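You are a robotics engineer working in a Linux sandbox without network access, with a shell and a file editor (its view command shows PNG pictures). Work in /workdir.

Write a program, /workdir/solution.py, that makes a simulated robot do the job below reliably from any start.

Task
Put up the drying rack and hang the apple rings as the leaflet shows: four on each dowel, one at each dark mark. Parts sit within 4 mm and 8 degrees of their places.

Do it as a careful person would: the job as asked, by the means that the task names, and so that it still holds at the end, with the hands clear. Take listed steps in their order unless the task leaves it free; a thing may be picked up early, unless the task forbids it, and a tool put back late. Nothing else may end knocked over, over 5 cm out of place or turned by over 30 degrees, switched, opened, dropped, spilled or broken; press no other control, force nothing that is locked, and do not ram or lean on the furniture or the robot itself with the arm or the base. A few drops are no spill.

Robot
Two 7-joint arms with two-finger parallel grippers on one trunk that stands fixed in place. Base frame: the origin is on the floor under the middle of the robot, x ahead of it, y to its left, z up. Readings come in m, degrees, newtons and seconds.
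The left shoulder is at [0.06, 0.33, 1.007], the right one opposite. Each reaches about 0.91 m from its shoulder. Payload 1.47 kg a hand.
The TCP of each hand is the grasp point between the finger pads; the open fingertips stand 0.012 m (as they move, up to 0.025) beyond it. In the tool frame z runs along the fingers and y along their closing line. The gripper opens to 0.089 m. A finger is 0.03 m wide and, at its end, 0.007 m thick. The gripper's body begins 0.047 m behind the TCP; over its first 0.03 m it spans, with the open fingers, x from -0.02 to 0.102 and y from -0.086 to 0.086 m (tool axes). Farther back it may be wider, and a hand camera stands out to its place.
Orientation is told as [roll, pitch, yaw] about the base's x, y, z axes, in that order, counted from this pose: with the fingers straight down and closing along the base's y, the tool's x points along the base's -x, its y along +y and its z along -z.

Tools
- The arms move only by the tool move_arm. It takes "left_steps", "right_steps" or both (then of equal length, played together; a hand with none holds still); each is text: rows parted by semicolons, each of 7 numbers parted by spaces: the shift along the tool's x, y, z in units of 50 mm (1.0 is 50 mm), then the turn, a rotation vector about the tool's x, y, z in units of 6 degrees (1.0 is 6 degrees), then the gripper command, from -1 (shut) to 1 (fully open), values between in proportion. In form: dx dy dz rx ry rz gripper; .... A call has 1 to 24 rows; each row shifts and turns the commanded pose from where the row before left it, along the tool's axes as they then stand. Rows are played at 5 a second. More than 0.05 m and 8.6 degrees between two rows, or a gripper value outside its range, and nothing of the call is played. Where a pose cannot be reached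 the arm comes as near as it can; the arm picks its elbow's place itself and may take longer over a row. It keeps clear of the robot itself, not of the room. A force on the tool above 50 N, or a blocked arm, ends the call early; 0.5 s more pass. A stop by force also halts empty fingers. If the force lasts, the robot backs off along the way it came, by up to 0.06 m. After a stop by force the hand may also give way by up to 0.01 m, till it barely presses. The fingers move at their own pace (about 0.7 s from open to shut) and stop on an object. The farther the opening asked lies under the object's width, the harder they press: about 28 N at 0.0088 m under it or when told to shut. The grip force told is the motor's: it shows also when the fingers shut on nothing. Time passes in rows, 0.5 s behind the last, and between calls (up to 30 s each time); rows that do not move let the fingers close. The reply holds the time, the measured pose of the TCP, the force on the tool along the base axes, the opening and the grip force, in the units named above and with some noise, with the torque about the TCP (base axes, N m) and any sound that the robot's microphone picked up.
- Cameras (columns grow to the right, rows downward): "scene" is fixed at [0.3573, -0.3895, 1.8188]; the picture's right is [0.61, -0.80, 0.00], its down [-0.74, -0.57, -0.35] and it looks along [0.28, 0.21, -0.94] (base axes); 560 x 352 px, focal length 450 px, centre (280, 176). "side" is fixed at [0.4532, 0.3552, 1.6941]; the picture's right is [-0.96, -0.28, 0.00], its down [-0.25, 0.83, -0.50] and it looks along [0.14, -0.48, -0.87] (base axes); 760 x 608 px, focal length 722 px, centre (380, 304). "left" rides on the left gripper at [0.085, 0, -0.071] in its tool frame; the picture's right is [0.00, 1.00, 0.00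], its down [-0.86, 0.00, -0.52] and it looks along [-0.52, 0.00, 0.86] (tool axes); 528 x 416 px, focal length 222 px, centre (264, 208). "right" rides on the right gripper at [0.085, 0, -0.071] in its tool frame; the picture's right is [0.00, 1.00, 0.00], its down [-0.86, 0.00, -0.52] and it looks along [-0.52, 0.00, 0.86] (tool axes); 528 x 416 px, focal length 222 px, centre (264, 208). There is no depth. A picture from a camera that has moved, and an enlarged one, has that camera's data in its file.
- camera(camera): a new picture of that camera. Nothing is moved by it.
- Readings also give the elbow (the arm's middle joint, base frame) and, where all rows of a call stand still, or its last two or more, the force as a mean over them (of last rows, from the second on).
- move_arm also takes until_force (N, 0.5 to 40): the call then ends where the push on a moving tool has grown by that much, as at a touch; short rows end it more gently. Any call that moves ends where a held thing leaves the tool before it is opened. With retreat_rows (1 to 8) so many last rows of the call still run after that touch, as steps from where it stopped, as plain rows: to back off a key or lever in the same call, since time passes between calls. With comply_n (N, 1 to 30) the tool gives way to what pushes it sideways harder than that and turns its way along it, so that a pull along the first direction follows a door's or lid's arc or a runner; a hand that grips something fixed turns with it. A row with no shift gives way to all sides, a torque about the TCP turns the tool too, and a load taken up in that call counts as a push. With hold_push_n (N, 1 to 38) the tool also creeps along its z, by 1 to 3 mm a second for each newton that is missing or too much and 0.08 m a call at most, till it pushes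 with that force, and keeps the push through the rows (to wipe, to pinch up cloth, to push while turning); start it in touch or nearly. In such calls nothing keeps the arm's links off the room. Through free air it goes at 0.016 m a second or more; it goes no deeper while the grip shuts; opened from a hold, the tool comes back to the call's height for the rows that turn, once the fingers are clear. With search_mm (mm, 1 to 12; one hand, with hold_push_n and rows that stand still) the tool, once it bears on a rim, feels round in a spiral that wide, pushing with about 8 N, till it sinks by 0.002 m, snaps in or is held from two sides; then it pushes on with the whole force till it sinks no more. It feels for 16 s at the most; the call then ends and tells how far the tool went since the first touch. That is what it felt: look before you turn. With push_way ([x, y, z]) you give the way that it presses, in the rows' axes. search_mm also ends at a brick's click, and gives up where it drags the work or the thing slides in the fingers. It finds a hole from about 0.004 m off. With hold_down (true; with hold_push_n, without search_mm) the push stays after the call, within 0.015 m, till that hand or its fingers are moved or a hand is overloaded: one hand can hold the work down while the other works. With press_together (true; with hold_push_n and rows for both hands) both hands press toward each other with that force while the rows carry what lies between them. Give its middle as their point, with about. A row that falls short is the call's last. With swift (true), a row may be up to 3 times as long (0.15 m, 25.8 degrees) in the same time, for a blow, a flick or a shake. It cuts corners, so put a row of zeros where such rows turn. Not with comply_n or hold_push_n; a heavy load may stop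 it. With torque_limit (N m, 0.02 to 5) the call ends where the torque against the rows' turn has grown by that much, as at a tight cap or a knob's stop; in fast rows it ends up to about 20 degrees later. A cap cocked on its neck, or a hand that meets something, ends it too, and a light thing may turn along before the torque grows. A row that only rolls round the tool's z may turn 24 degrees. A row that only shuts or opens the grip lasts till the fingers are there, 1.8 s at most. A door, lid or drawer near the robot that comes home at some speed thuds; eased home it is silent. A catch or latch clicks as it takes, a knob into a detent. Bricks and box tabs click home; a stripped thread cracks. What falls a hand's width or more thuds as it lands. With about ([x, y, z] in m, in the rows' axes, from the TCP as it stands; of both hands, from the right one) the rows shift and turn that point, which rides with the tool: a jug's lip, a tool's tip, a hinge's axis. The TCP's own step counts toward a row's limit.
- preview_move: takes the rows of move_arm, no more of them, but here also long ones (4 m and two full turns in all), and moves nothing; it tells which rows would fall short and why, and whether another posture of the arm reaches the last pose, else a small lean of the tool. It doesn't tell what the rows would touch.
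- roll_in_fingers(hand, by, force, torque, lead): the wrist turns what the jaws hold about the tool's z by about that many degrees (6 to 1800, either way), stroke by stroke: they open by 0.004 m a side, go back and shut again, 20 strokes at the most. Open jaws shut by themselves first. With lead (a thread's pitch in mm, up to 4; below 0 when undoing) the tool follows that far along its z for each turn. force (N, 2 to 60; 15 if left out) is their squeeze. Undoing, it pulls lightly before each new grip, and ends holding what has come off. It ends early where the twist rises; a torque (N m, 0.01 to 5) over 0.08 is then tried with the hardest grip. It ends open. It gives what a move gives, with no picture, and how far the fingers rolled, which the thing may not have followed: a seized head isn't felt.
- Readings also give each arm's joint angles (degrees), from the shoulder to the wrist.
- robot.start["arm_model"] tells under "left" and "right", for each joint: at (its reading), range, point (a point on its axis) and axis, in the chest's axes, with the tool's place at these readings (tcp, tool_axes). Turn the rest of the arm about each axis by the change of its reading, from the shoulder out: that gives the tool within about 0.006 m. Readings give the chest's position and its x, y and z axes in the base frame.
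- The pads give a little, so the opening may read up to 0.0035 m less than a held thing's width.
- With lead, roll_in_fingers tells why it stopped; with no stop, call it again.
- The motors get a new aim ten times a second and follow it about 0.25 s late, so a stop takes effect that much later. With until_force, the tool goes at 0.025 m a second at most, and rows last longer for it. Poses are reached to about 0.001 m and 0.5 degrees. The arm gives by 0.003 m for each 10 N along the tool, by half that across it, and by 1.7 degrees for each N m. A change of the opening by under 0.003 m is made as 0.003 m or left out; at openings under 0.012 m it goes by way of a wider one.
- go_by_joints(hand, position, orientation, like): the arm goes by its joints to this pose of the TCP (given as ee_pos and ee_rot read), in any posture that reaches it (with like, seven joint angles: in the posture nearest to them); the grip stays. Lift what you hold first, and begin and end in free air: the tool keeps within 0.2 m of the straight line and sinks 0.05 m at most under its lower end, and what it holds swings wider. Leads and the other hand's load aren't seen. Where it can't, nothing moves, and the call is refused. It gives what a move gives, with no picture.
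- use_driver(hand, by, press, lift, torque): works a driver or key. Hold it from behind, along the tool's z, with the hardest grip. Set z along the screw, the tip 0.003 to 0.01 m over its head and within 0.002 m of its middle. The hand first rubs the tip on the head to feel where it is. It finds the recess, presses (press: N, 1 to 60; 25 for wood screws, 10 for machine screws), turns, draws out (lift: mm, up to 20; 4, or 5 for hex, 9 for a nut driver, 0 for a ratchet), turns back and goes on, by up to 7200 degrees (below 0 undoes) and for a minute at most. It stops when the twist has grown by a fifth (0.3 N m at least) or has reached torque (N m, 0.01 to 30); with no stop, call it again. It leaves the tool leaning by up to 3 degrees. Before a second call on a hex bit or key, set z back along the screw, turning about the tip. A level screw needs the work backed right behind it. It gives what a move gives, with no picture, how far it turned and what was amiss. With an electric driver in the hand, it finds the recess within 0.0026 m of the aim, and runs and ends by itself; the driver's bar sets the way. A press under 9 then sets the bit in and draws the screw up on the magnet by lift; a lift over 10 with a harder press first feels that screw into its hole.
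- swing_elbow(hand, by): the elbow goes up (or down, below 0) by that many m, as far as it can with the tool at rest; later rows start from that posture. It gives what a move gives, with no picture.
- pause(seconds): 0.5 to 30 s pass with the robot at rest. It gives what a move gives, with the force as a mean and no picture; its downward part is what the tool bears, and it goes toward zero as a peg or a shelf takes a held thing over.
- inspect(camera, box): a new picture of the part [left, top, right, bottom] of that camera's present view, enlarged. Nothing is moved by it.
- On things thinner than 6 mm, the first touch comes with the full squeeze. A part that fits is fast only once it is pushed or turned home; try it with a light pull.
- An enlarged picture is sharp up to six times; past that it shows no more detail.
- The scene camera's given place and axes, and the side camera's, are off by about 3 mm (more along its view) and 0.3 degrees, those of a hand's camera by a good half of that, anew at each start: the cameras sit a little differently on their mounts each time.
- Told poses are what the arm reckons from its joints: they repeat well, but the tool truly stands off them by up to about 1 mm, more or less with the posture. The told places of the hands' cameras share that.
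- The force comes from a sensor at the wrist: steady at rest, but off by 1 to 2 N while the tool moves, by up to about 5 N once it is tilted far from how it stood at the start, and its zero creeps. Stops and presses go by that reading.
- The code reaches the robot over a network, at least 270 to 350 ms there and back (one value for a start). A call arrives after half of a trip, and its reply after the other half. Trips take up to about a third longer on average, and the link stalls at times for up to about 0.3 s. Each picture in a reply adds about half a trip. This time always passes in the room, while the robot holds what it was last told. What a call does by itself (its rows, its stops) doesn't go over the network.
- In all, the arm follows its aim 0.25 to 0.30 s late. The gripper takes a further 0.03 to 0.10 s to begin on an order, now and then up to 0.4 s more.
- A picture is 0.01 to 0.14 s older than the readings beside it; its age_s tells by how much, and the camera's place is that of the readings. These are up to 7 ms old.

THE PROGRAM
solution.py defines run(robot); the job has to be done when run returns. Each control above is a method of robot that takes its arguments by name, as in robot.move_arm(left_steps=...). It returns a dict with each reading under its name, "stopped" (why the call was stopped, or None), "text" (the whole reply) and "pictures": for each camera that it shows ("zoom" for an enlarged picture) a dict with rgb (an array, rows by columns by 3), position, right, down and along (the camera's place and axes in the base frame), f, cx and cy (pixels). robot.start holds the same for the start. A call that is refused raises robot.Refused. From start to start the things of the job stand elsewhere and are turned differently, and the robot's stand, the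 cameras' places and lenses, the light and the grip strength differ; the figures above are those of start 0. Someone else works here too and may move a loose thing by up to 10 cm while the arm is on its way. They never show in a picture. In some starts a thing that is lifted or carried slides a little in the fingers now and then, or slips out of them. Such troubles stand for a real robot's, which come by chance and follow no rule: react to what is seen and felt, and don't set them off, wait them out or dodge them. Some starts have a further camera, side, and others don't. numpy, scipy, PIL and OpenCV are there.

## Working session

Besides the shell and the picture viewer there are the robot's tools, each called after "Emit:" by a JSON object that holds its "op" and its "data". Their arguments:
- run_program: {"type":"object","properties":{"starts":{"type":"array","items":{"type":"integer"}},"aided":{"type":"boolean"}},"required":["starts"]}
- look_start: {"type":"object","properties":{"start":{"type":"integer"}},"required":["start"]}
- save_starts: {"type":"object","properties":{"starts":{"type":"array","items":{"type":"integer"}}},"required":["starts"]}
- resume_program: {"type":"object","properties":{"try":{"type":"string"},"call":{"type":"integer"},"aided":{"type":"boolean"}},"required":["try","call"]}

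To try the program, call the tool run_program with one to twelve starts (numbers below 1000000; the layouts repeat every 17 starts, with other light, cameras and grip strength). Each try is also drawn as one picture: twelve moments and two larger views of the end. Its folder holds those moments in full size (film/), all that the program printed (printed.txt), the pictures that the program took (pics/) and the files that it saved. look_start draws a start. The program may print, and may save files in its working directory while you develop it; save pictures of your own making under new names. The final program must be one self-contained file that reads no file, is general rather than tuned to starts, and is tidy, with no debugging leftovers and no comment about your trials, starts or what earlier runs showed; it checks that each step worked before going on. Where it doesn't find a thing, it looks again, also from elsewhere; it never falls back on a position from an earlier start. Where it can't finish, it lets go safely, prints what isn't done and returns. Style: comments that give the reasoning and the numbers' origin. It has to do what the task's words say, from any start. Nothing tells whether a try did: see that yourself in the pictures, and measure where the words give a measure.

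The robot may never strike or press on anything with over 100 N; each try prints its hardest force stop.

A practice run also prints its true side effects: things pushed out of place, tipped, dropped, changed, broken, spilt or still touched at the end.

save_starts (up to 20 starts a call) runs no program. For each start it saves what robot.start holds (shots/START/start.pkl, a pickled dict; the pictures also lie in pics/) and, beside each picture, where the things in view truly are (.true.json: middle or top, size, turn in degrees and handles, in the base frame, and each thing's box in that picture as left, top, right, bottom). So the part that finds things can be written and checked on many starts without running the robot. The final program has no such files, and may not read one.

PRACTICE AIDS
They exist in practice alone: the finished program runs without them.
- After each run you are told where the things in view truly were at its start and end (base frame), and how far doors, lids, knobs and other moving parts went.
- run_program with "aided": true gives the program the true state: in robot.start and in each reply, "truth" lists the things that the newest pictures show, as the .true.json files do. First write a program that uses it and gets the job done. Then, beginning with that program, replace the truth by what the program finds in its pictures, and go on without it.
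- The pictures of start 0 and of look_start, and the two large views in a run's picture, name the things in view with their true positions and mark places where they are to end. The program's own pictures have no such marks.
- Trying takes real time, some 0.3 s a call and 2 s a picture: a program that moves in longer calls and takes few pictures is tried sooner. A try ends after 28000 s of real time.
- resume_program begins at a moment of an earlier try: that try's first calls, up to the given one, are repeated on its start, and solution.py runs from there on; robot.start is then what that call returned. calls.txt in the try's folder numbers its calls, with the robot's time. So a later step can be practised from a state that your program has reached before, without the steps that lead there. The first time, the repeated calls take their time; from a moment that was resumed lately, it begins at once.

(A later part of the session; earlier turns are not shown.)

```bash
    def ring_level(self, hand, held):
        heading = heading_of(self.world.base.pose.R[:, 0]) - 15 * hand.side
        R = turn(Z, heading) @ frame(pointing(held.R[:, 2], X), Z).T
        return placing(held.p, R, self.turning_place(hand) - 0.018 * Z)

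    def threading(self, hand, ring, held, row, mark):
        """The stops by which a ring, held so, is slid over the free tip to a mark (counted toward
        that tip), or None."""
        dowel = hand.other.held
        out = pointing(dowel.pose.R[:, 1], hand.side * Y)
        axis = pointing(held.R[:, 2], X)
        options = []
        for roll, skew in itertools.product((0, 15, 30, 45), (0, 4, 8, 12)):
            # Tipping the ring a little takes the camera off the dowel's line; it swings back by its weight.
            R = turn(unit(np.cross(out, Z)), skew) @ frame(out, up_and_near(out, roll)) @ frame(axis, -Z).T
            # The top of the hole is where it will hang.
            at_mark = placing(held.p, R, dowel.pose.p + (mark + HOLE_R * np.sin(np.radians(skew))) * out)
            options.append(Option(abs(roll - 15) / 15 + skew / 2, [
                placing(held.p, R, self.turning_place(hand)), at_mark.shifted((DOWEL_HALF + 0.025 - mark) * out),
                at_mark, at_mark.shifted(-(HANG - 0.003) * Z), at_mark * Pose(-0.07 * Z)], ring))
        choice = hand.choose(options, ring.opening, load={})
        return choice and choice.stops

    def thread(self, hand, row, mark):
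        holder, ring = hand.other, hand.held

        def plan():
            stops = self.threading(hand, ring, hand.load[ring], row, mark)
            if not stops:
                raise Trouble('the ring cannot be brought to the dowel')
            return stops
        if not self.threading(hand, ring, hand.load[ring], row, mark):
            self.present(holder, row)
        stops = plan()
        if hand.pose.gap_to(stops[1])[1] > 30:
            hand.go(stops[0], then=stops[1:], pace=0.025)
        hand.travel(stops[1], then=stops[2:], pace=0.02)
        if not hand.measure_grip([hand.look_at(ring)], [0.002, 0.002, 0.00015, 5, 5, 0]):
            raise Trouble('the ring sits badly in the fingers')
        self.present(holder, row)
        _, before_tip, at_mark, lowered, away = plan()
        hand.settle(before_tip, 0.001)
        hand.move(at_mark, pace=0.018)
        hand.settle(at_mark, 0.0007)
        hand.move(lowered, pace=0.004)
        hand.release(ring.opening)
        ring.pose = self.hanging(holder.held, hand.side * mark)
        holder.carry(ring)
        hand.move(away, pace=0.02)
        self.look_at_hung_ring(hand, row, ring)

    def look_at_hung_ring(self, hand, row, ring):
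        holder = hand.other
        picture = hand.look_at(ring, holder.held)
        seen = self.world.measure(ring, [picture], [0.001, 0.001, 0.003, 4, 2, 0])
        if not seen:
            holder.unload(ring)
            self.world.forget(ring)
            raise Trouble('the ring does not hang where it should')
        axial = pointing(holder.held.pose.R[:, 1], Y) @ (ring.pose.p - holder.held.pose.p)
        ring.pose = Pose(self.hanging(holder.held, axial).p, ring.pose.R)
        holder.carry(ring)
        self.present(holder, row, [picture])

    def move_hung_ring(self, hand, dowel, ring, place):
        """Nip a hung ring's top between its faces, which squares it, and carry it along to a place."""
        along = pointing(dowel.pose.R[:, 1], Y)
        under = dowel.pose.at(dowel.pose.local(ring.pose.p)[1] * Y)
        shift = along * ((place - under) @ along)

        def grips():
            for tilt in (30, 40, 20, 50):
                # The fingertips stay 6 mm from the dowel.
                grip = placing([0, 0, fingertip(2 * RING_HALF) + DOWEL_R + 0.006], leaning(heading_of(along) - 90, tilt), under)
                yield Option(abs(tilt - 30) / 10, [grip * Pose(-0.05 * Z), grip, grip.shifted(shift)], ring)
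        hand.other.make_way()
        choice = hand.choose(grips(), 0.026)
        if not choice:
            raise Trouble('a hung ring cannot be reached')
        above, grip, goal = choice.stops
        hand.open(0.026)
        hand.travel(above, then=[grip, goal])
        hand.settle(above, 0.001)
        if not hand.move(grip, guard=3):
            raise Trouble('the hand met something on its way to the hung ring')
        hand.other.unload(ring)
        if not hand.grasp(ring, 2 * RING_HALF):
            raise Trouble('the fingers missed the hung ring')
        hand.move(grip.shifted(0.002 * Z), goal.shifted(0.002 * Z), pace=0.004)
        hand.settle(goal.shifted(0.0005 * Z))
        hand.release(0.02)
        ring.pose = Pose(under + shift - HANG * Z, frame(along, Z))
        hand.move(hand.pose * Pose(-0.05 * Z), pace=0.015)

    # -- truing and checking

    def overlook(self, hand):
        """Bring a hand's camera over the rack."""
        base = self.world.base.pose
        if abs(base.local(hand.other.pose.p)[1]) < 0.1:
            hand.other.make_way()
        for near, aside in ((0, 0.02), (0.03, 0.05), (0.06, 0.1)):
            R = leaning(heading_of(base.R[:, 0]), hand.DOWNWARD + 8)
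            goal = placing(hand.mount.p, R, base.at([-0.02 - near, hand.side * aside, 0.31]))
            if hand.pose.gap_to(goal)[0] < 0.005 or (hand.postures(goal) and hand.go(goal)):
                return
        raise Trouble('the rack cannot be looked at')

    def inspect_row(self, viewer, row):
        world, dowel = self.world, self.world.dowel_in(row)
        rings = world.rings_on(dowel)
        self.overlook(viewer)
        pictures = [viewer.look_at(world.base, dowel)]
        self.find_base_again(pictures)
        bed = world.base.bed(row)
        dowel.pose = bed * Pose(bed.local(dowel.pose.p)[1] * Y)
        if not world.measure(dowel, pictures, [0.001, 0.004, 0.0003, 0, 0, 0.5], 0.006):
            world.forget(dowel)
            raise Trouble('the dowel is not in the forks')
        for ring in rings:
            ring.pose = self.hanging(dowel, dowel.pose.local(ring.pose.p)[1])
            askew = [ring.pose.turned(turn(Z, a), ring.pose.p) for a in (-20, -10, 10, 20)]
            if not world.measure(ring, pictures, [0.0003, 0.001, 0.004, 8, 1, 0], 0.006, starts=askew):
                world.forget(ring)
                raise Trouble('a ring is not where it was hung')

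    def rings_off(self, row, share):
        """The rings that are off by more than a share of the 4 mm and 8 degrees allowed, with their places."""
        bed, found = self.world.base.bed(row), []
        for ring, mark in zip(self.world.rings_on(self.world.dowel_in(row), -row), MARKS):
            place = bed.at([0, -row * mark + self.shift_of(row) / 2, -HANG])     # between the mark and where it should be
            turned = angle_between(pointing(ring.pose.R[:, 2], Y), bed.R[:, 1])
            if norm(ring.pose.p - place) > share * 0.004 or turned > share * 8:
                found.append((ring, place))
        return found

    def true_row(self, holder, row):
        """Centre the dowel, and set right each ring that is off by half of what is allowed."""
        for _ in range(4):
            self.inspect_row(holder.other, row)
            if abs(self.shift_of(row)) > 0.0015:
                self.shift_dowel(holder, row, 0)
            elif self.rings_off(row, 0.5):
                for ring, place in self.rings_off(row, 0.5):
                    self.move_hung_ring(self.hand_on((place - self.world.middle)[1]), self.world.dowel_in(row), ring, place)
            else:
                break
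        self.trued.add(row)

    def look_over_rack(self):
        """The last check, with the hands off the work."""
        world = self.world
        self.faults = self.missing_in_rack()
        self.left.make_way()
        for row in ROWS:
            self.inspect_row(self.right, row)
            if abs(self.shift_of(row)) > 0.003 or self.rings_off(row, 0.8):
                self.trued.discard(row)
                self.faults.append('a dowel or ring is not quite in its place')
        if world.missing() not in ([], [Mat]):
            raise Trouble('a part is missing')


def run(robot):
    Job(robot).do()
E
python - <<'E'
def sub(path,*pairs):
    s=open(path).read()
    for a,b in pairs:
        assert s.count(a)==1,(path,a,s.count(a))
        s=s.replace(a,b)
    open(path,'w').write(s)
s=open('/workdir/src/f_hand.py').read()
a=s.index("    def travel(self");b=s.index("    def go_low(")
s=s[:a]+'''    def feel_down(self):
        """Let the arm feel round in a spiral for the hole under what it holds."""
        self.check(self.play([np.zeros(6)] * 2, hold_push_n=10, search_mm=4, push_way=(-Z @ self.pose.R).tolist()))

    def travel(self, goal, then=(), pace=0.04):
        if not self.go(goal, then, pace):
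            raise Trouble(f'the {self.name} hand has no free way')

    def go(self, goal, then=(), pace=0.04):
        """Go to a pose through free air, in a posture from which the poses `then` can be reached;
        False if there is no such way.

        A load is carried low, so that it would not fall far. The empty hand makes long ways over
        the top and by the joints, which puts the elbow up again: on straight lines the posture
        creeps toward the joints' ends.
        """
        distance, turned = self.pose.gap_to(goal)
        direct = self.load or (distance < 0.13 and turned < 25)
        return ((direct and self.go_low(goal, then, pace)) or self.go_high(goal, then)
                or (not direct and self.go_low(goal, then, pace))
                or (not self.load and bool(self.postures(goal, *then)) and self.go_high(self.home, ())
                    and (self.go_high(goal, then) or self.go_low(goal, then, pace))))

'''+s[b:]
s=s.replace('''    def release(self, gap):''','''    def still_holds(self):
        """Close again, since a stop halts the fingers, and feel whether the load is between them."""
        gap = self.gap
        self.open(self.asked)
        return self.holds_something() and self.gap > gap - 0.003

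    def release(self, gap):''')
open('/workdir/src/f_hand.py','w').write(s)
E
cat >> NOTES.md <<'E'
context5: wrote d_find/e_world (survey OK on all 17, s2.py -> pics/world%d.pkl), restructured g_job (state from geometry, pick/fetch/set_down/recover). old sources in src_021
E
```

```text
(no output)
```

```bash
cd /workdir; ls; wc -l src/*; cat build.sh
```

```text
__pycache__
build.sh
c1.py
d1.py
d2.py
d3.py
dev.py
exp.py
fits.py
kin.py
lg.sh
lib0.py
mock.py
mock2.py
mockall.sh
ov.py
ov.txt
pics
runs
s1.py
s2.py
shots
solution.py
src
src_021
st.py
start0
sv.py
t1.py
t10.py
t2.py
t3.py
t4.py
t5.py
t6.py
t7.py
t8.py
t9.py
tools.py
   125 src/a_base.py
   285 src/b_parts.py
   115 src/c_fit.py
    93 src/d_find.py
   167 src/e_world.py
   498 src/f_hand.py
   662 src/g_job.py
   160 src/z_dev.py
  2105 total
#!/bin/bash
cd /workdir
if [ "$1" = final ]; then cat src/[a-y]_*.py > solution.py; else cat src/[a-z]_*.py > solution.py; fi
python -m py_compile solution.py && wc -l solution.py
```

```bash
cd /workdir; cat src/a_base.py src/b_parts.py
```

```text
"""Put up the apple-ring drying rack: four posts, then the far and the near dowel with four rings each.

The rings cannot pass the posts, so a dowel is threaded in the air, as the leaflet draws it: one
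hand holds it by an end, the other slides the rings to the marks, and it is then laid in the forks.
Everything is found with the hand cameras, by fitting the parts' known outlines to the pictures.
Lengths are in m, angles in degrees, places in the base frame unless said otherwise.
"""
import collections
import itertools

import cv2
import numpy as np
from scipy.spatial.transform import Rotation

X, Y, Z = np.eye(3)

# Sizes of the kit, measured in enlarged pictures of the hand cameras.
TABLE = 0.75
MAT_HALF = np.array([0.0875, 0.0875, 0.003])
REST_HALF, REST_SEAT = np.array([0.036, 0.081, 0.0095]), 0.014      # the dowels' stand, and its notches' height
BASE_HALF = np.array([0.072, 0.130, 0.010])
SOCKET_X, SOCKET_Y, SOCKET_HALF, SOCKET_DEEP = 0.038, 0.105, 0.0095, 0.015
POST_HALF = np.array([0.009, 0.009, 0.043])
SLOT_HALF, SLOT_MOUTH, SLOT_DEEP = 0.0047, 0.0067, 0.012
DOWEL_HALF, DOWEL_R, DOWEL_TAPER = 0.128, 0.004, 0.003
MARKS, MARK_HALF = (-0.063, -0.021, 0.021, 0.063), 0.002
RING_R, FLESH_R, HOLE_R, RING_HALF = 0.0288, 0.0279, 0.0099, 0.0045
HANG = HOLE_R - DOWEL_R             # how far a ring's middle hangs under the dowel's axis
RING_GIVE = 0.004                   # asked so far under its width, the fingers hold a ring gently (about 6 N)
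ROWS = SIDES = (1, -1)              # far and near; left and right


class Trouble(Exception):
    """A step did not work; the job looks around and takes it up again."""


# ---------------------------------------------------------------- poses

def norm(v):
    return np.linalg.norm(v, axis=-1)


def unit(v):
    v = np.asarray(v, float)
    return v / norm(v)[..., None]


def turn(axis, degrees):
    """Rotation matrix about a unit axis."""
    x, y, z = axis
    K = np.array([[0, -z, y], [z, 0, -x], [-y, x, 0]])
    a = np.radians(degrees)
    return np.eye(3) + np.sin(a) * K + (1 - np.cos(a)) * K @ K


def turn_of(R):
    """Rotation vector of a matrix, in degrees."""
    return np.degrees(Rotation.from_matrix(R).as_rotvec())


def turn_by(vector):
    return Rotation.from_rotvec(np.radians(vector)).as_matrix()


def frame(z, x):
    """Axes with the given z, and x as near to the given one as can be."""
    z = unit(z)
    x = unit(x - z * (x @ z))
    return np.column_stack([x, np.cross(z, x), z])


def pointing(axis, way):
    return axis if axis @ way >= 0 else -axis


def heading_of(v):
    return np.degrees(np.arctan2(v[1], v[0]))


def angle_between(a, b):
    return np.degrees(np.arccos(np.clip(unit(a) @ unit(b), -1, 1)))


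def leaning(heading, tilt):
    """Tool axes with the fingers tilted from straight down toward a heading, the camera on top."""
    return turn(Z, heading) @ turn(Y, -tilt) @ np.diag([1.0, -1.0, -1.0])


class Pose:
    """A place p and axes R (as columns)."""

    def __init__(self, p, R=np.eye(3)):
        self.p, self.R = np.array(p, float), R

    def __mul__(self, other):
        return Pose(self.at(other.p), self.R @ other.R)

    def at(self, local):
        return self.p + np.asarray(local) @ self.R.T

    def local(self, points):
        return (points - self.p) @ self.R

    def inverse(self):
        return Pose(-self.p @ self.R, self.R.T)

    def shifted(self, by):
        return Pose(self.p + by, self.R)

    def turned(self, R, about):
        return Pose(about + R @ (self.p - about), R @ self.R)

    def toward(self, other, share):
        return Pose(self.p + share * (other.p - self.p), self.R @ turn_by(share * turn_of(self.R.T @ other.R)))

    def gap_to(self, other):
        """Distance and angle to another pose."""
        return norm(other.p - self.p), norm(turn_of(self.R.T @ other.R))


def placing(local, R, place):
    """The pose with axes R whose point `local` lies at `place`."""
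    return Pose(place - R @ np.asarray(local), R)


# ---------------------------------------------------------------- shapes

class Block:
    """A box, or a disc about its z, for clearances and for what hides what."""

    def __init__(self, pose, half, disc=False):
        self.pose, self.half, self.disc = pose, np.array(half, float), disc

    def moved(self, pose):
        return Block(pose * self.pose, self.half, self.disc)

    def distance(self, points):
        q = np.abs(self.pose.local(points))
        if self.disc:
            q = np.stack([norm(q[..., :2]), q[..., 2]], -1) - self.half[1:]
        else:
            q = q - self.half
        return norm(np.maximum(q, 0)) + np.minimum(q.max(-1), 0)

    def hides(self, eye, points, margin):
        start = self.pose.local(eye)
        way = self.pose.local(points) - start
        way[np.abs(way) < 1e-9] = 1e-9
        a, b = (-self.half - margin - start) / way, (self.half + margin - start) / way
        enter, leave = np.minimum(a, b).max(1), np.maximum(a, b).min(1)
        hit = (enter < leave) & (enter < 1) & (leave > 0)
        if self.disc:
            ends = [start[:2] + t[:, None] * way[:, :2] for t in (enter, (enter + leave) / 2, leave)]
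            hit &= norm(np.array(ends)).min(0) < self.half[0] + margin
        return hit

    def skin(self, spacing):
        """Points spread over the surface."""
        if self.disc:
            rim = circle(self.half[0], 0, 32)[0]
            return self.pose.at(np.vstack([rim + self.half[2] * Z, rim - self.half[2] * Z]))
        ticks = [np.linspace(-1, 1, int(np.ceil(2 * h / spacing)) + 1) for h in self.half]
        grid = np.stack(np.meshgrid(*ticks), -1).reshape(-1, 3)
        return self.pose.at(grid[np.abs(grid).max(1) == 1] * self.half)


def span(x, y, z):
    """The block between the given bounds."""
    bounds = np.array([x, y, z], float)
    return Block(Pose(bounds.mean(1)), np.abs(bounds[:, 1] - bounds[:, 0]) / 2)


def line(a, b, spacing):
    """Points along a straight edge, clear of its corners, with its direction at each."""
    a, b = np.array(a, float), np.array(b, float)
    count = max(1, int(round(norm(b - a) / spacing)))
    return a + np.outer((np.arange(count) + 0.5) / count, b - a), np.tile(unit(b - a), (count, 1))


def circle(radius, z, count):
    a = 2 * np.pi * np.arange(count) / count
    out = np.column_stack([np.cos(a), np.sin(a), 0 * a])
    return radius * out + z * Z, np.cross(Z, out)


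def joined(edges):
    return np.vstack([e[0] for e in edges]), np.vstack([e[1] for e in edges])


def only(edge, keep):
    return edge[0][keep], edge[1][keep]


def square(centre, hx, hy, spacing):
    corners = [centre + [sx * hx, sy * hy, 0] for sx, sy in ((1, 1), (-1, 1), (-1, -1), (1, -1))]
    return [line(corners[i - 1], corners[i], spacing) for i in range(4)]


def resting(part, floors, yaws, tilts=(0,)):
    """Poses over the origin in which a part, tilted about its x, touches a floor so high over the table."""
    for floor, tilt in itertools.product(floors, tilts):
        for yaw in yaws if tilt else yaws[:part.flat_yaws]:
            R = turn(Z, yaw) @ turn(X, tilt)
            yield Pose((TABLE + floor + np.abs(R[2]) @ part.half) * Z, R)


class Part:
    """A thing on the table. `edges(eye)` gives the edges seen from there, all in its own frame.

    To be found, it tells its stuff, the ways it may lie (first as laid out, then as after a
    fall), and how far a fit may move it from such a guess (see `fit`). To be taken, it tells its
    width, and the opening with which the fingers come.
    """
    disc = False
    flat_yaws = None                # how many of the yaws look different while it is not tilted

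    def __init__(self, pose):
        self.pose = pose
        self.carried = False

    def block(self):
        return Block(self.pose, self.half, self.disc)

    def twins(self):
        """The poses in which it fills the same space."""
        return [self.pose]

    def edges(self, eye):
        hx, hy, hz = self.half
        found = square(hz * Z, hx, hy, 0.005)
        for edge, out, reach in zip(square(-hz * Z, hx, hy, 0.01), (X, Y, -X, -Y), (hx, hy, hx, hy)):
            if eye @ out > reach:
                found.append(edge)
        return joined(found)


class Mat(Part):
    half, stuff, count = MAT_HALF, 'mat', 2
    play = [0.006, 0.006, 0, 0, 0, 3]

    @classmethod
    def ways(cls):
        yield resting(cls, [0], range(0, 90, 4))


class Base(Part):
    """x points away from the robot, y to the left along the dowels."""
    half, stuff, count = BASE_HALF, 'dark wood', 1
    play = [0.006, 0.006, 0, 0, 0, 3]

    @classmethod
    def ways(cls):
        yield resting(cls, [0], range(-45, 45, 3))

    def edges(self, eye):
        found = [super().edges(eye)]
        for sx, sy in itertools.product((-1, 1), repeat=2):
            found += square(np.array([sx * SOCKET_X, sy * SOCKET_Y, self.half[2]]), SOCKET_HALF, SOCKET_HALF, 0.003)
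        return joined(found)

    def seat(self, row, side):
        """Where a post belongs; row is 1 for far and -1 for near, side is 1 for left."""
        return self.pose * Pose([row * SOCKET_X, side * SOCKET_Y, self.half[2] - SOCKET_DEEP + POST_HALF[2]])

    def bed(self, row):
        """Where a dowel belongs."""
        height = self.half[2] - SOCKET_DEEP + 2 * POST_HALF[2] - SLOT_DEEP + DOWEL_R
        return self.pose * Pose([row * SOCKET_X, 0, height])


class Post(Part):
    """z points to the fork, y along its slot."""
    half, stuff, count = POST_HALF, 'light wood', 4
    width, opening = 2 * POST_HALF[0], 0.028
    flat_yaws = 4

    @classmethod
    def ways(cls):
        yield resting(cls, [0], (0, 22, 45, 67))
        yield resting(cls, [0.003, 0.02], (0, 22, 45, 67, *range(5, 360, 10)), (0, 90, 77, 60))

    @property
    def upright(self):
        return self.pose.R[2, 2] > 0.99

    @property
    def play(self):
        return [0.004, 0.004, 0.002, 0, 0, 15] if self.upright else [0.004, 0.004, 0.004, 6, 6, 6]

    def twins(self):
        flips = (0,) if self.upright else (0, 180)
        return [self.pose * Pose(np.zeros(3), turn(X, a) @ turn(Z, b)) for a in flips for b in (0, 90)]

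    def edges(self, eye):
        h, _, top = self.half
        floor, flare, foot = top - SLOT_DEEP, top - 0.004, -top + 0.0015       # the foot is chamfered
        facing = {(axis, s): s * eye[axis] > h for axis in (0, 1) for s in (-1, 1)}
        found = []
        for sx, sy in itertools.product((-1, 1), repeat=2):
            if facing[0, sx] or facing[1, sy]:
                found.append(line([sx * h, sy * h, foot], [sx * h, sy * h, top], 0.004))
            if eye[2] > top or facing[1, sy]:
                found.append(line([sx * SLOT_HALF, sy * h, flare], [sx * SLOT_MOUTH, sy * h, top], 0.002))
            if facing[1, sy] or eye[2] > top:
                found.append(line([sx * SLOT_HALF, sy * h, floor], [sx * SLOT_HALF, sy * h, flare], 0.003))
        for s in (-1, 1):
            if eye[2] > top or facing[0, s]:
                found.append(line([s * h, -h, top], [s * h, h, top], 0.002))
            if eye[2] > top and s * eye[0] > SLOT_HALF:
                found.append(line([s * SLOT_HALF, -h, flare], [s * SLOT_HALF, h, flare], 0.002))
            if facing[1, s] or eye[2] > top:
                found.append(line([-SLOT_HALF, s * h, floor], [SLOT_HALF, s * h, floor], 0.002))
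            if facing[0, s] or eye[2] < top:
                found.append(line([s * h, -h, foot], [s * h, h, foot], 0.002))
            if facing[1, s] or eye[2] < top:
                found.append(line([-h, s * h, foot], [h, s * h, foot], 0.002))
        found = joined(found)
        solid = [span((-h, h), (-h, h), (foot, floor))]
        solid += [span((s * SLOT_MOUTH, s * h), (-h, h), (floor, top)) for s in (-1, 1)]
        return only(found, ~np.any([b.hides(eye, found[0], -0.0002) for b in solid], 0))


class Dowel(Part):
    """y runs along it."""
    half, stuff, count = np.array([DOWEL_R, DOWEL_HALF, DOWEL_R]), 'light wood', 2
    width, opening = 2 * DOWEL_R, 0.018
    play = [0.004, 0.006, 0.004, 2, 0, 2]

    @classmethod
    def ways(cls):
        yield resting(cls, [REST_SEAT], range(-45, 45, 2))
        yield resting(cls, [0.003, 0.02], range(-90, 90, 3), (0, 5, -5, 14, -14))

    def edges(self, eye):
        front = unit(eye * [1, 0, 1])
        across = np.cross(Y, front)
        end = DOWEL_HALF - DOWEL_TAPER
        found = [line(s * DOWEL_R * across - end * Y, s * DOWEL_R * across + end * Y, 0.004) for s in (-1, 1)]
        for y, a in itertools.product(np.add.outer(MARKS, (-MARK_HALF, MARK_HALF)).ravel(), (-0.7, -0.25, 0.25, 0.7)):
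            out = np.cos(a) * front + np.sin(a) * across
            found.append(([y * Y + DOWEL_R * out], [np.cross(Y, out)]))
        for s, a in itertools.product((-1, 1), (-0.5, -0.17, 0.17, 0.5)):
            # The outline of an end is its near rim, or its far rim where the end face is seen.
            out = (-1 if s * eye[1] > DOWEL_HALF else 1) * np.cos(a) * front + np.sin(a) * across
            found.append(([s * DOWEL_HALF * Y + 0.0025 * out], [np.cross(Y, out)]))
        return joined(found)


class Ring(Part):
    """z is its axis."""
    half, stuff, count = np.array([RING_R, RING_R, RING_HALF]), 'apple', 8
    width, opening = 2 * RING_R, 2 * RING_R + 0.012
    disc, flat_yaws = True, 1
    play = [0.004, 0.004, 0.004, 8, 8, 0]

    @classmethod
    def ways(cls):
        yield resting(cls, [0.004], [0])
        yield resting(cls, [0.003, 0.02], range(0, 360, 30), (0, 22, 45, 70, 90))

    def edges(self, eye):
        near = RING_HALF * np.sign(eye[2])
        found = []
        for z in (near, -near):
            rim = circle(RING_R, z, 60)
            peel_seen = np.sum(unit(eye - rim[0]) * unit(rim[0] * [1, 1, 0]), 1) > 0.1
            if z == near and abs(eye[2]) > 0.1 * norm(eye):
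                found += [only(rim, ~peel_seen), circle(FLESH_R, z, 60), circle(HOLE_R, z, 30)]
            else:
                found.append(only(rim, peel_seen))
        return joined(found)


def fingertip(gap):
    """How far the tips stand beyond the TCP: 12 mm when open, and they swing on 55 mm links."""
    return np.sqrt(0.055 ** 2 - (gap / 2 - 0.0089) ** 2) - 0.030


class Fingertips(Part):
    """The two tips as the hand's own camera sees them, in tool axes."""

    def __init__(self, pose, gap):
        super().__init__(pose)
        self.gap = gap

    def edges(self, eye):
        tip, g = fingertip(self.gap), self.gap / 2
        found = []
        for s in (-1, 1):
            found += [line([0.015, s * (g + 0.0074), tip - 0.003], [0.015, s * (g + 0.0074), tip - 0.013], 0.001),
                      line([0.0141, s * (g + 0.002), tip - 0.0009], [0.0141, s * (g + 0.0065), tip - 0.0009], 0.0005)]
        return joined(found)


def hand_blocks(gap):
    """The gripper in tool axes, from the stated sizes and from pictures of it."""
    tip, g = fingertip(gap), gap / 2
    blocks = []
    for s in (-1, 1):
        blocks += [span((-0.015, 0.015), (s * g, s * (g + 0.007)), (tip - 0.039, tip)),
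                   span((-0.008, 0.008), (s * g, s * (g + 0.012)), (tip - 0.055, tip - 0.005)),
                   span((-0.014, 0.014), (s * g, s * (g + 0.024)), (tip - 0.060, tip - 0.036)),
                   span((-0.014, 0.014), (0, s * (0.052 + 0.38 * gap)), (-0.075, -0.038))]
    return blocks + [span((-0.025, 0.025), (-0.05, 0.05), (-0.11, -0.047)),      # body
                     span((-0.04, 0.04), (-0.05, 0.05), (-0.25, -0.11)),         # wrist
                     span((-0.058, 0), (-0.019, 0.019), (-0.125, -0.082)),       # connector
                     Block(Pose([0.091, 0, -0.081], turn(Y, -31)), [0.014] * 3),  # camera
                     span((0.03, 0.1), (-0.008, 0.008), (-0.16, -0.09))]         # its rod
```

```bash
cd /workdir; cat src/c_fit.py src/d_find.py
```

```text
# ---------------------------------------------------------------- pictures and outline fits

def told_camera(raw):
    return Pose(raw['position'], frame(raw['along'], np.array(raw['right'])))


class Picture:
    """A picture with its camera, and the blocks that were in the way when it was taken."""

    def __init__(self, raw, camera, hands=()):
        self.rgb = cv2.GaussianBlur(raw['rgb'].astype(np.float32), (0, 0), 0.8)
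        self.eye, self.axes = camera.p, camera.R.T
        self.f = raw['f']
        self.centre = np.array([raw['cx'], raw['cy']]) - 0.5
        self.size = np.array(self.rgb.shape[1::-1])
        self.hands = [b for b in hands if b.distance(self.eye) > 0.005]       # without the camera itself
        self.slopes = [cv2.Sobel(self.rgb, cv2.CV_32F, *d, scale=1 / 8) for d in ((1, 0), (0, 1))]

    def depth(self, points):
        return (points - self.eye) @ self.axes[2]

    def pixel(self, points):
        d = (points - self.eye) @ self.axes.T
        return self.centre + self.f * d[..., :2] / np.maximum(d[..., 2:], 1e-4)

    def shows(self, points, border=2):
        uv = self.pixel(points)
        return np.all((uv > border) & (uv < self.size - 1 - border), -1)

    def sample(self, image, uv):
        uv = uv.astype(np.float32)
        return cv2.remap(image, uv[..., 0], uv[..., 1], cv2.INTER_LINEAR, borderMode=cv2.BORDER_REPLICATE)

    def outline(self, part, pose, others):
        """The part's visible edge points, and the normals of those edges in the picture."""
        points, ways = part.edges(pose.local(self.eye))
        points, ways = pose.at(points), ways @ pose.R.T
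        along = self.pixel(points + 1e-4 * ways) - self.pixel(points)
        # An edge that points nearly at the camera is short in the picture: thin its points out.
        extent = norm(along) * np.maximum(self.depth(points), 1e-4) / (1e-4 * self.f)
        keep = self.shows(points) & (np.diff(np.floor(np.cumsum(np.minimum(2.5 * extent, 1))), prepend=0) > 0)
        for block in [*self.hands, *others]:
            keep &= ~block.hides(self.eye, points, 0.0005)
        return points[keep], unit(along[keep] @ [[0, 1], [-1, 0]])

    def edges_across(self, uv, normals, reach):
        """Offsets (pixels) and strengths (0 to 1) of the picture's edges along each normal."""
        steps = np.arange(-reach - 1, reach + 2)
        where = uv[:, None] + steps[:, None] * normals[:, None]
        gx, gy = (self.sample(s, where) for s in self.slopes)
        nx, ny = normals.T[:, :, None, None]
        # Contrast relative to the brightness, so that a part in the hand's shadow counts the same.
        level = norm(self.sample(self.rgb, where)).mean(1, keepdims=True) + 50
        across = norm(gx * nx + gy * ny) / level
        lengthwise = norm(gy * nx - gx * ny) / level
        a, b, c = across[:, :-2], across[:, 1:-1], across[:, 2:]
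        offsets = steps[1:-1] + np.clip(0.5 * (a - c) / np.minimum(a - 2 * b + c, -1e-9), -0.5, 0.5)
        clean = np.maximum(b - lengthwise[:, 1:-1], 0) ** 2
        return offsets, np.where((b > a) & (b >= c), clean / (clean + 0.025 ** 2), 0)


def fit(part, pictures, play, reach, others=(), start=None):
    """Move a part until its outline lies on the pictures' edges.

    `play` is how far it may be from its present pose: three lengths and three angles in its own
    axes, 0 where it cannot move. Edges are sought within `reach`. Each outline point is drawn to
    the edges near it, and "near" shrinks step by step, so clutter and shadows drop out.
    Returns the pose, the share of the outline that found an edge, and the number of points seen.
    """
    play = np.r_[play[:3], np.radians(play[3:])]
    pose = start or part.pose
    support = count = 0
    for radius in (reach, reach / 2, reach / 4):
        rows = []
        for picture in pictures:
            points, normals = picture.outline(part, pose, others)
            if not len(points):
                continue
            uv, scale = picture.pixel(points), picture.depth(points) / picture.f
            # How far each point moves along its normal, in m, as the part shifts and turns.
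            ray = (uv - picture.centre) / picture.f
            pull = np.column_stack([normals, -np.sum(normals * ray, 1)]) @ picture.axes @ pose.R
            slope = np.hstack([pull, np.cross(pose.local(points), pull)])
            window = int(np.clip(1.5 * radius / scale.min(), 3, 40))
            offsets, strengths = picture.edges_across(uv, normals, window)
            rows.append((slope * play, offsets * scale[:, None], strengths, scale[:, None]))
        count = sum(len(r[0]) for r in rows)
        if count < 8:
            return pose, 0, count
        drift = part.pose.inverse() * pose
        drift = np.r_[drift.p, np.radians(turn_of(drift.R))] / np.maximum(play, 1e-9) * (play > 0)
        step = np.zeros(6)
        for blur in radius * 0.7 ** np.arange(1, 7):
            A, b, support = np.eye(6), -drift, 0
            for slope, offsets, strengths, scale in rows:
                miss = offsets - (slope @ step)[:, None]
                near = strengths * np.exp(-0.5 * (miss / np.maximum(blur, 0.8 * scale)) ** 2)
                # Neighbouring points share their errors: all of them together count as about 30
                # readings that are each good to 0.3 mm or half a pixel.
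                weight = near / (near.sum(1, keepdims=True) + 0.15) * min(1, 30 / count)
                weight /= 0.0003 ** 2 + (0.5 * scale) ** 2
                A = A + (slope.T * weight.sum(1)) @ slope
                b = b + slope.T @ (weight * offsets).sum(1)
                support += (strengths * (np.abs(miss) < np.maximum(0.0005, scale))).max(1).sum() / count
            step = np.linalg.solve(A, b)
        step *= play
        pose = pose * Pose(step[:3], turn_by(np.degrees(step[3:])))
    return pose, support, count


def best_fit(part, pictures, play, reach, others, starts):
    """The best of the fits from several first guesses."""
    return max((fit(part, pictures, play, reach, others, s) for s in starts), key=lambda found: found[1])


# ---------------------------------------------------------------- finding things from scratch

# Tints as (log R/G, log G/B), counted from the table's: neither shade nor a colour cast changes them.
TINTS = {'table': [(0, 0), (0.06, -0.04)], 'mat': [(-0.13, -0.25)], 'grey': [(0.2, -0.14)],
         'apple': [(0.26, 0), (0.6, 0.05), (0.9, 0.1)], 'light wood': [(0.33, 0.13), (0.35, 0.21)], 'dark wood': [(0.48, 0.27)]}
TABLE_TINT = (-0.19, 0.15)          # in white light

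# The plan of the table: cells of 2 mm, over all that the arms reach.
CELL, GRID_FROM, GRID_CELLS = 0.002, np.array([0.4, -0.8]), np.array([330, 750])


def stuffs(picture):
    """For each stuff, how much each pixel looks like it (0 to 1)."""
    tint = -np.diff(np.log(picture.rgb + 4))
    table = np.array(TABLE_TINT, np.float32)
    for radius in (0.1, 0.06, 0.04):
        near = norm(tint - table) < radius
        table = tint[near].mean(0) if near.any() else table
    like = {name: np.exp(-0.5 * (np.min([norm(tint - table - t) for t in tints], 0) / 0.06) ** 2) + 1e-30
            for name, tints in TINTS.items()}
    total = sum(like.values())
    return {name: (value / total).astype(np.float32) for name, value in like.items()}


def unhidden(picture):
    """1 for the pixels that no hand covers."""
    mask = np.ones(picture.rgb.shape[:2], np.float32)
    for block in picture.hands:
        points = block.skin(0.02)
        uv = picture.pixel(points[picture.depth(points) > 0.005])
        if len(uv) > 2:
            cv2.fillConvexPoly(mask, cv2.convexHull(uv.astype(np.int32)), 0)
    return cv2.erode(mask, np.ones((9, 9)))


class Survey:
    """Pictures from several places, laid over one another in the plan.

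    A point inside a part has the part's tint in all of them; a point beside or above it does not.
    """

    def __init__(self, pictures):
        self.pictures = pictures
        self.masks = [unhidden(p) for p in pictures]
        self.stuffs = [stuffs(p) for p in pictures]
        self.layers = {}

    def views(self, stuff, z):
        """Each picture's plan of a stuff at a height, and which cells of it that picture shows."""
        for picture, mask, like in zip(self.pictures, self.masks, self.stuffs):
            lens = np.array([[picture.f, 0, picture.centre[0]], [0, picture.f, picture.centre[1]], [0, 0, 1]])
            to_pixel = lens @ picture.axes @ np.column_stack([CELL * Y, CELL * X, np.r_[GRID_FROM, z] - picture.eye])
            plan = cv2.warpPerspective(np.dstack([like[stuff] * mask, mask]), to_pixel, GRID_CELLS[::-1],
                                       flags=cv2.INTER_LINEAR | cv2.WARP_INVERSE_MAP)
            yield plan[..., 0], plan[..., 1]

    def layer(self, stuff, z):
        """The share of the pictures that show the stuff, for each cell at a height."""
        key = stuff, round(z / CELL)
        if key not in self.layers:
            like, seen = np.sum(list(self.views(stuff, key[1] * CELL)), 0)
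            self.layers[key] = like / (seen + 0.2)
        return self.layers[key]

    def bare(self):
        """The cells in which some picture shows the table or a mat."""
        bare = np.max([a[0] + b[0] for a, b in zip(self.views('table', TABLE), self.views('mat', TABLE))], 0) > 0.6
        return cv2.morphologyEx(bare.astype(np.uint8), cv2.MORPH_OPEN, np.ones((5, 5)))

    def likeness(self, part):
        """For each cell: how much more of the part's stuff is inside it than round it, were it there."""
        size = np.abs(part.pose.R) @ part.half
        ticks = [CELL * np.arange(-n, n + 1) for n in (size[:2] / CELL).astype(int) + 5]
        cells = np.stack(np.meshgrid(*ticks, 0, indexing='ij'), -1)[:, :, 0]
        heights = part.pose.p[2] - np.arange(0.001 - size[2], size[2], 2 * part.half.min())
        out = np.array([part.block().distance(cells + z * Z) for z in heights])
        inside, halo = out < 0, (out > 0.002) & (out < 0.008)
        kernels = (inside / max(1, inside.sum()) - halo / halo.sum()).astype(np.float32)
        return sum(cv2.filter2D(self.layer(part.stuff, z), -1, k, borderType=cv2.BORDER_CONSTANT)
                   for z, k in zip(heights, kernels))

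    def guesses(self, kind, ways, allowed):
        """The likely poses for a kind of part, the likeliest first."""
        ways = list(ways)
        best, which = np.zeros(GRID_CELLS, np.float32), np.zeros(GRID_CELLS, int)
        for i, way in enumerate(ways):
            likeness = self.likeness(kind(way)) * allowed
            which[likeness > best] = i
            best = np.maximum(best, likeness)
        peaks = np.argwhere((best > 0.3) & (best == cv2.dilate(best, np.ones((9, 9)))))
        for cell in sorted(peaks, key=lambda cell: -best[tuple(cell)])[:20]:
            self.score = best[tuple(cell)]
            yield ways[which[tuple(cell)]].shifted(np.r_[GRID_FROM + CELL * cell, 0])
```

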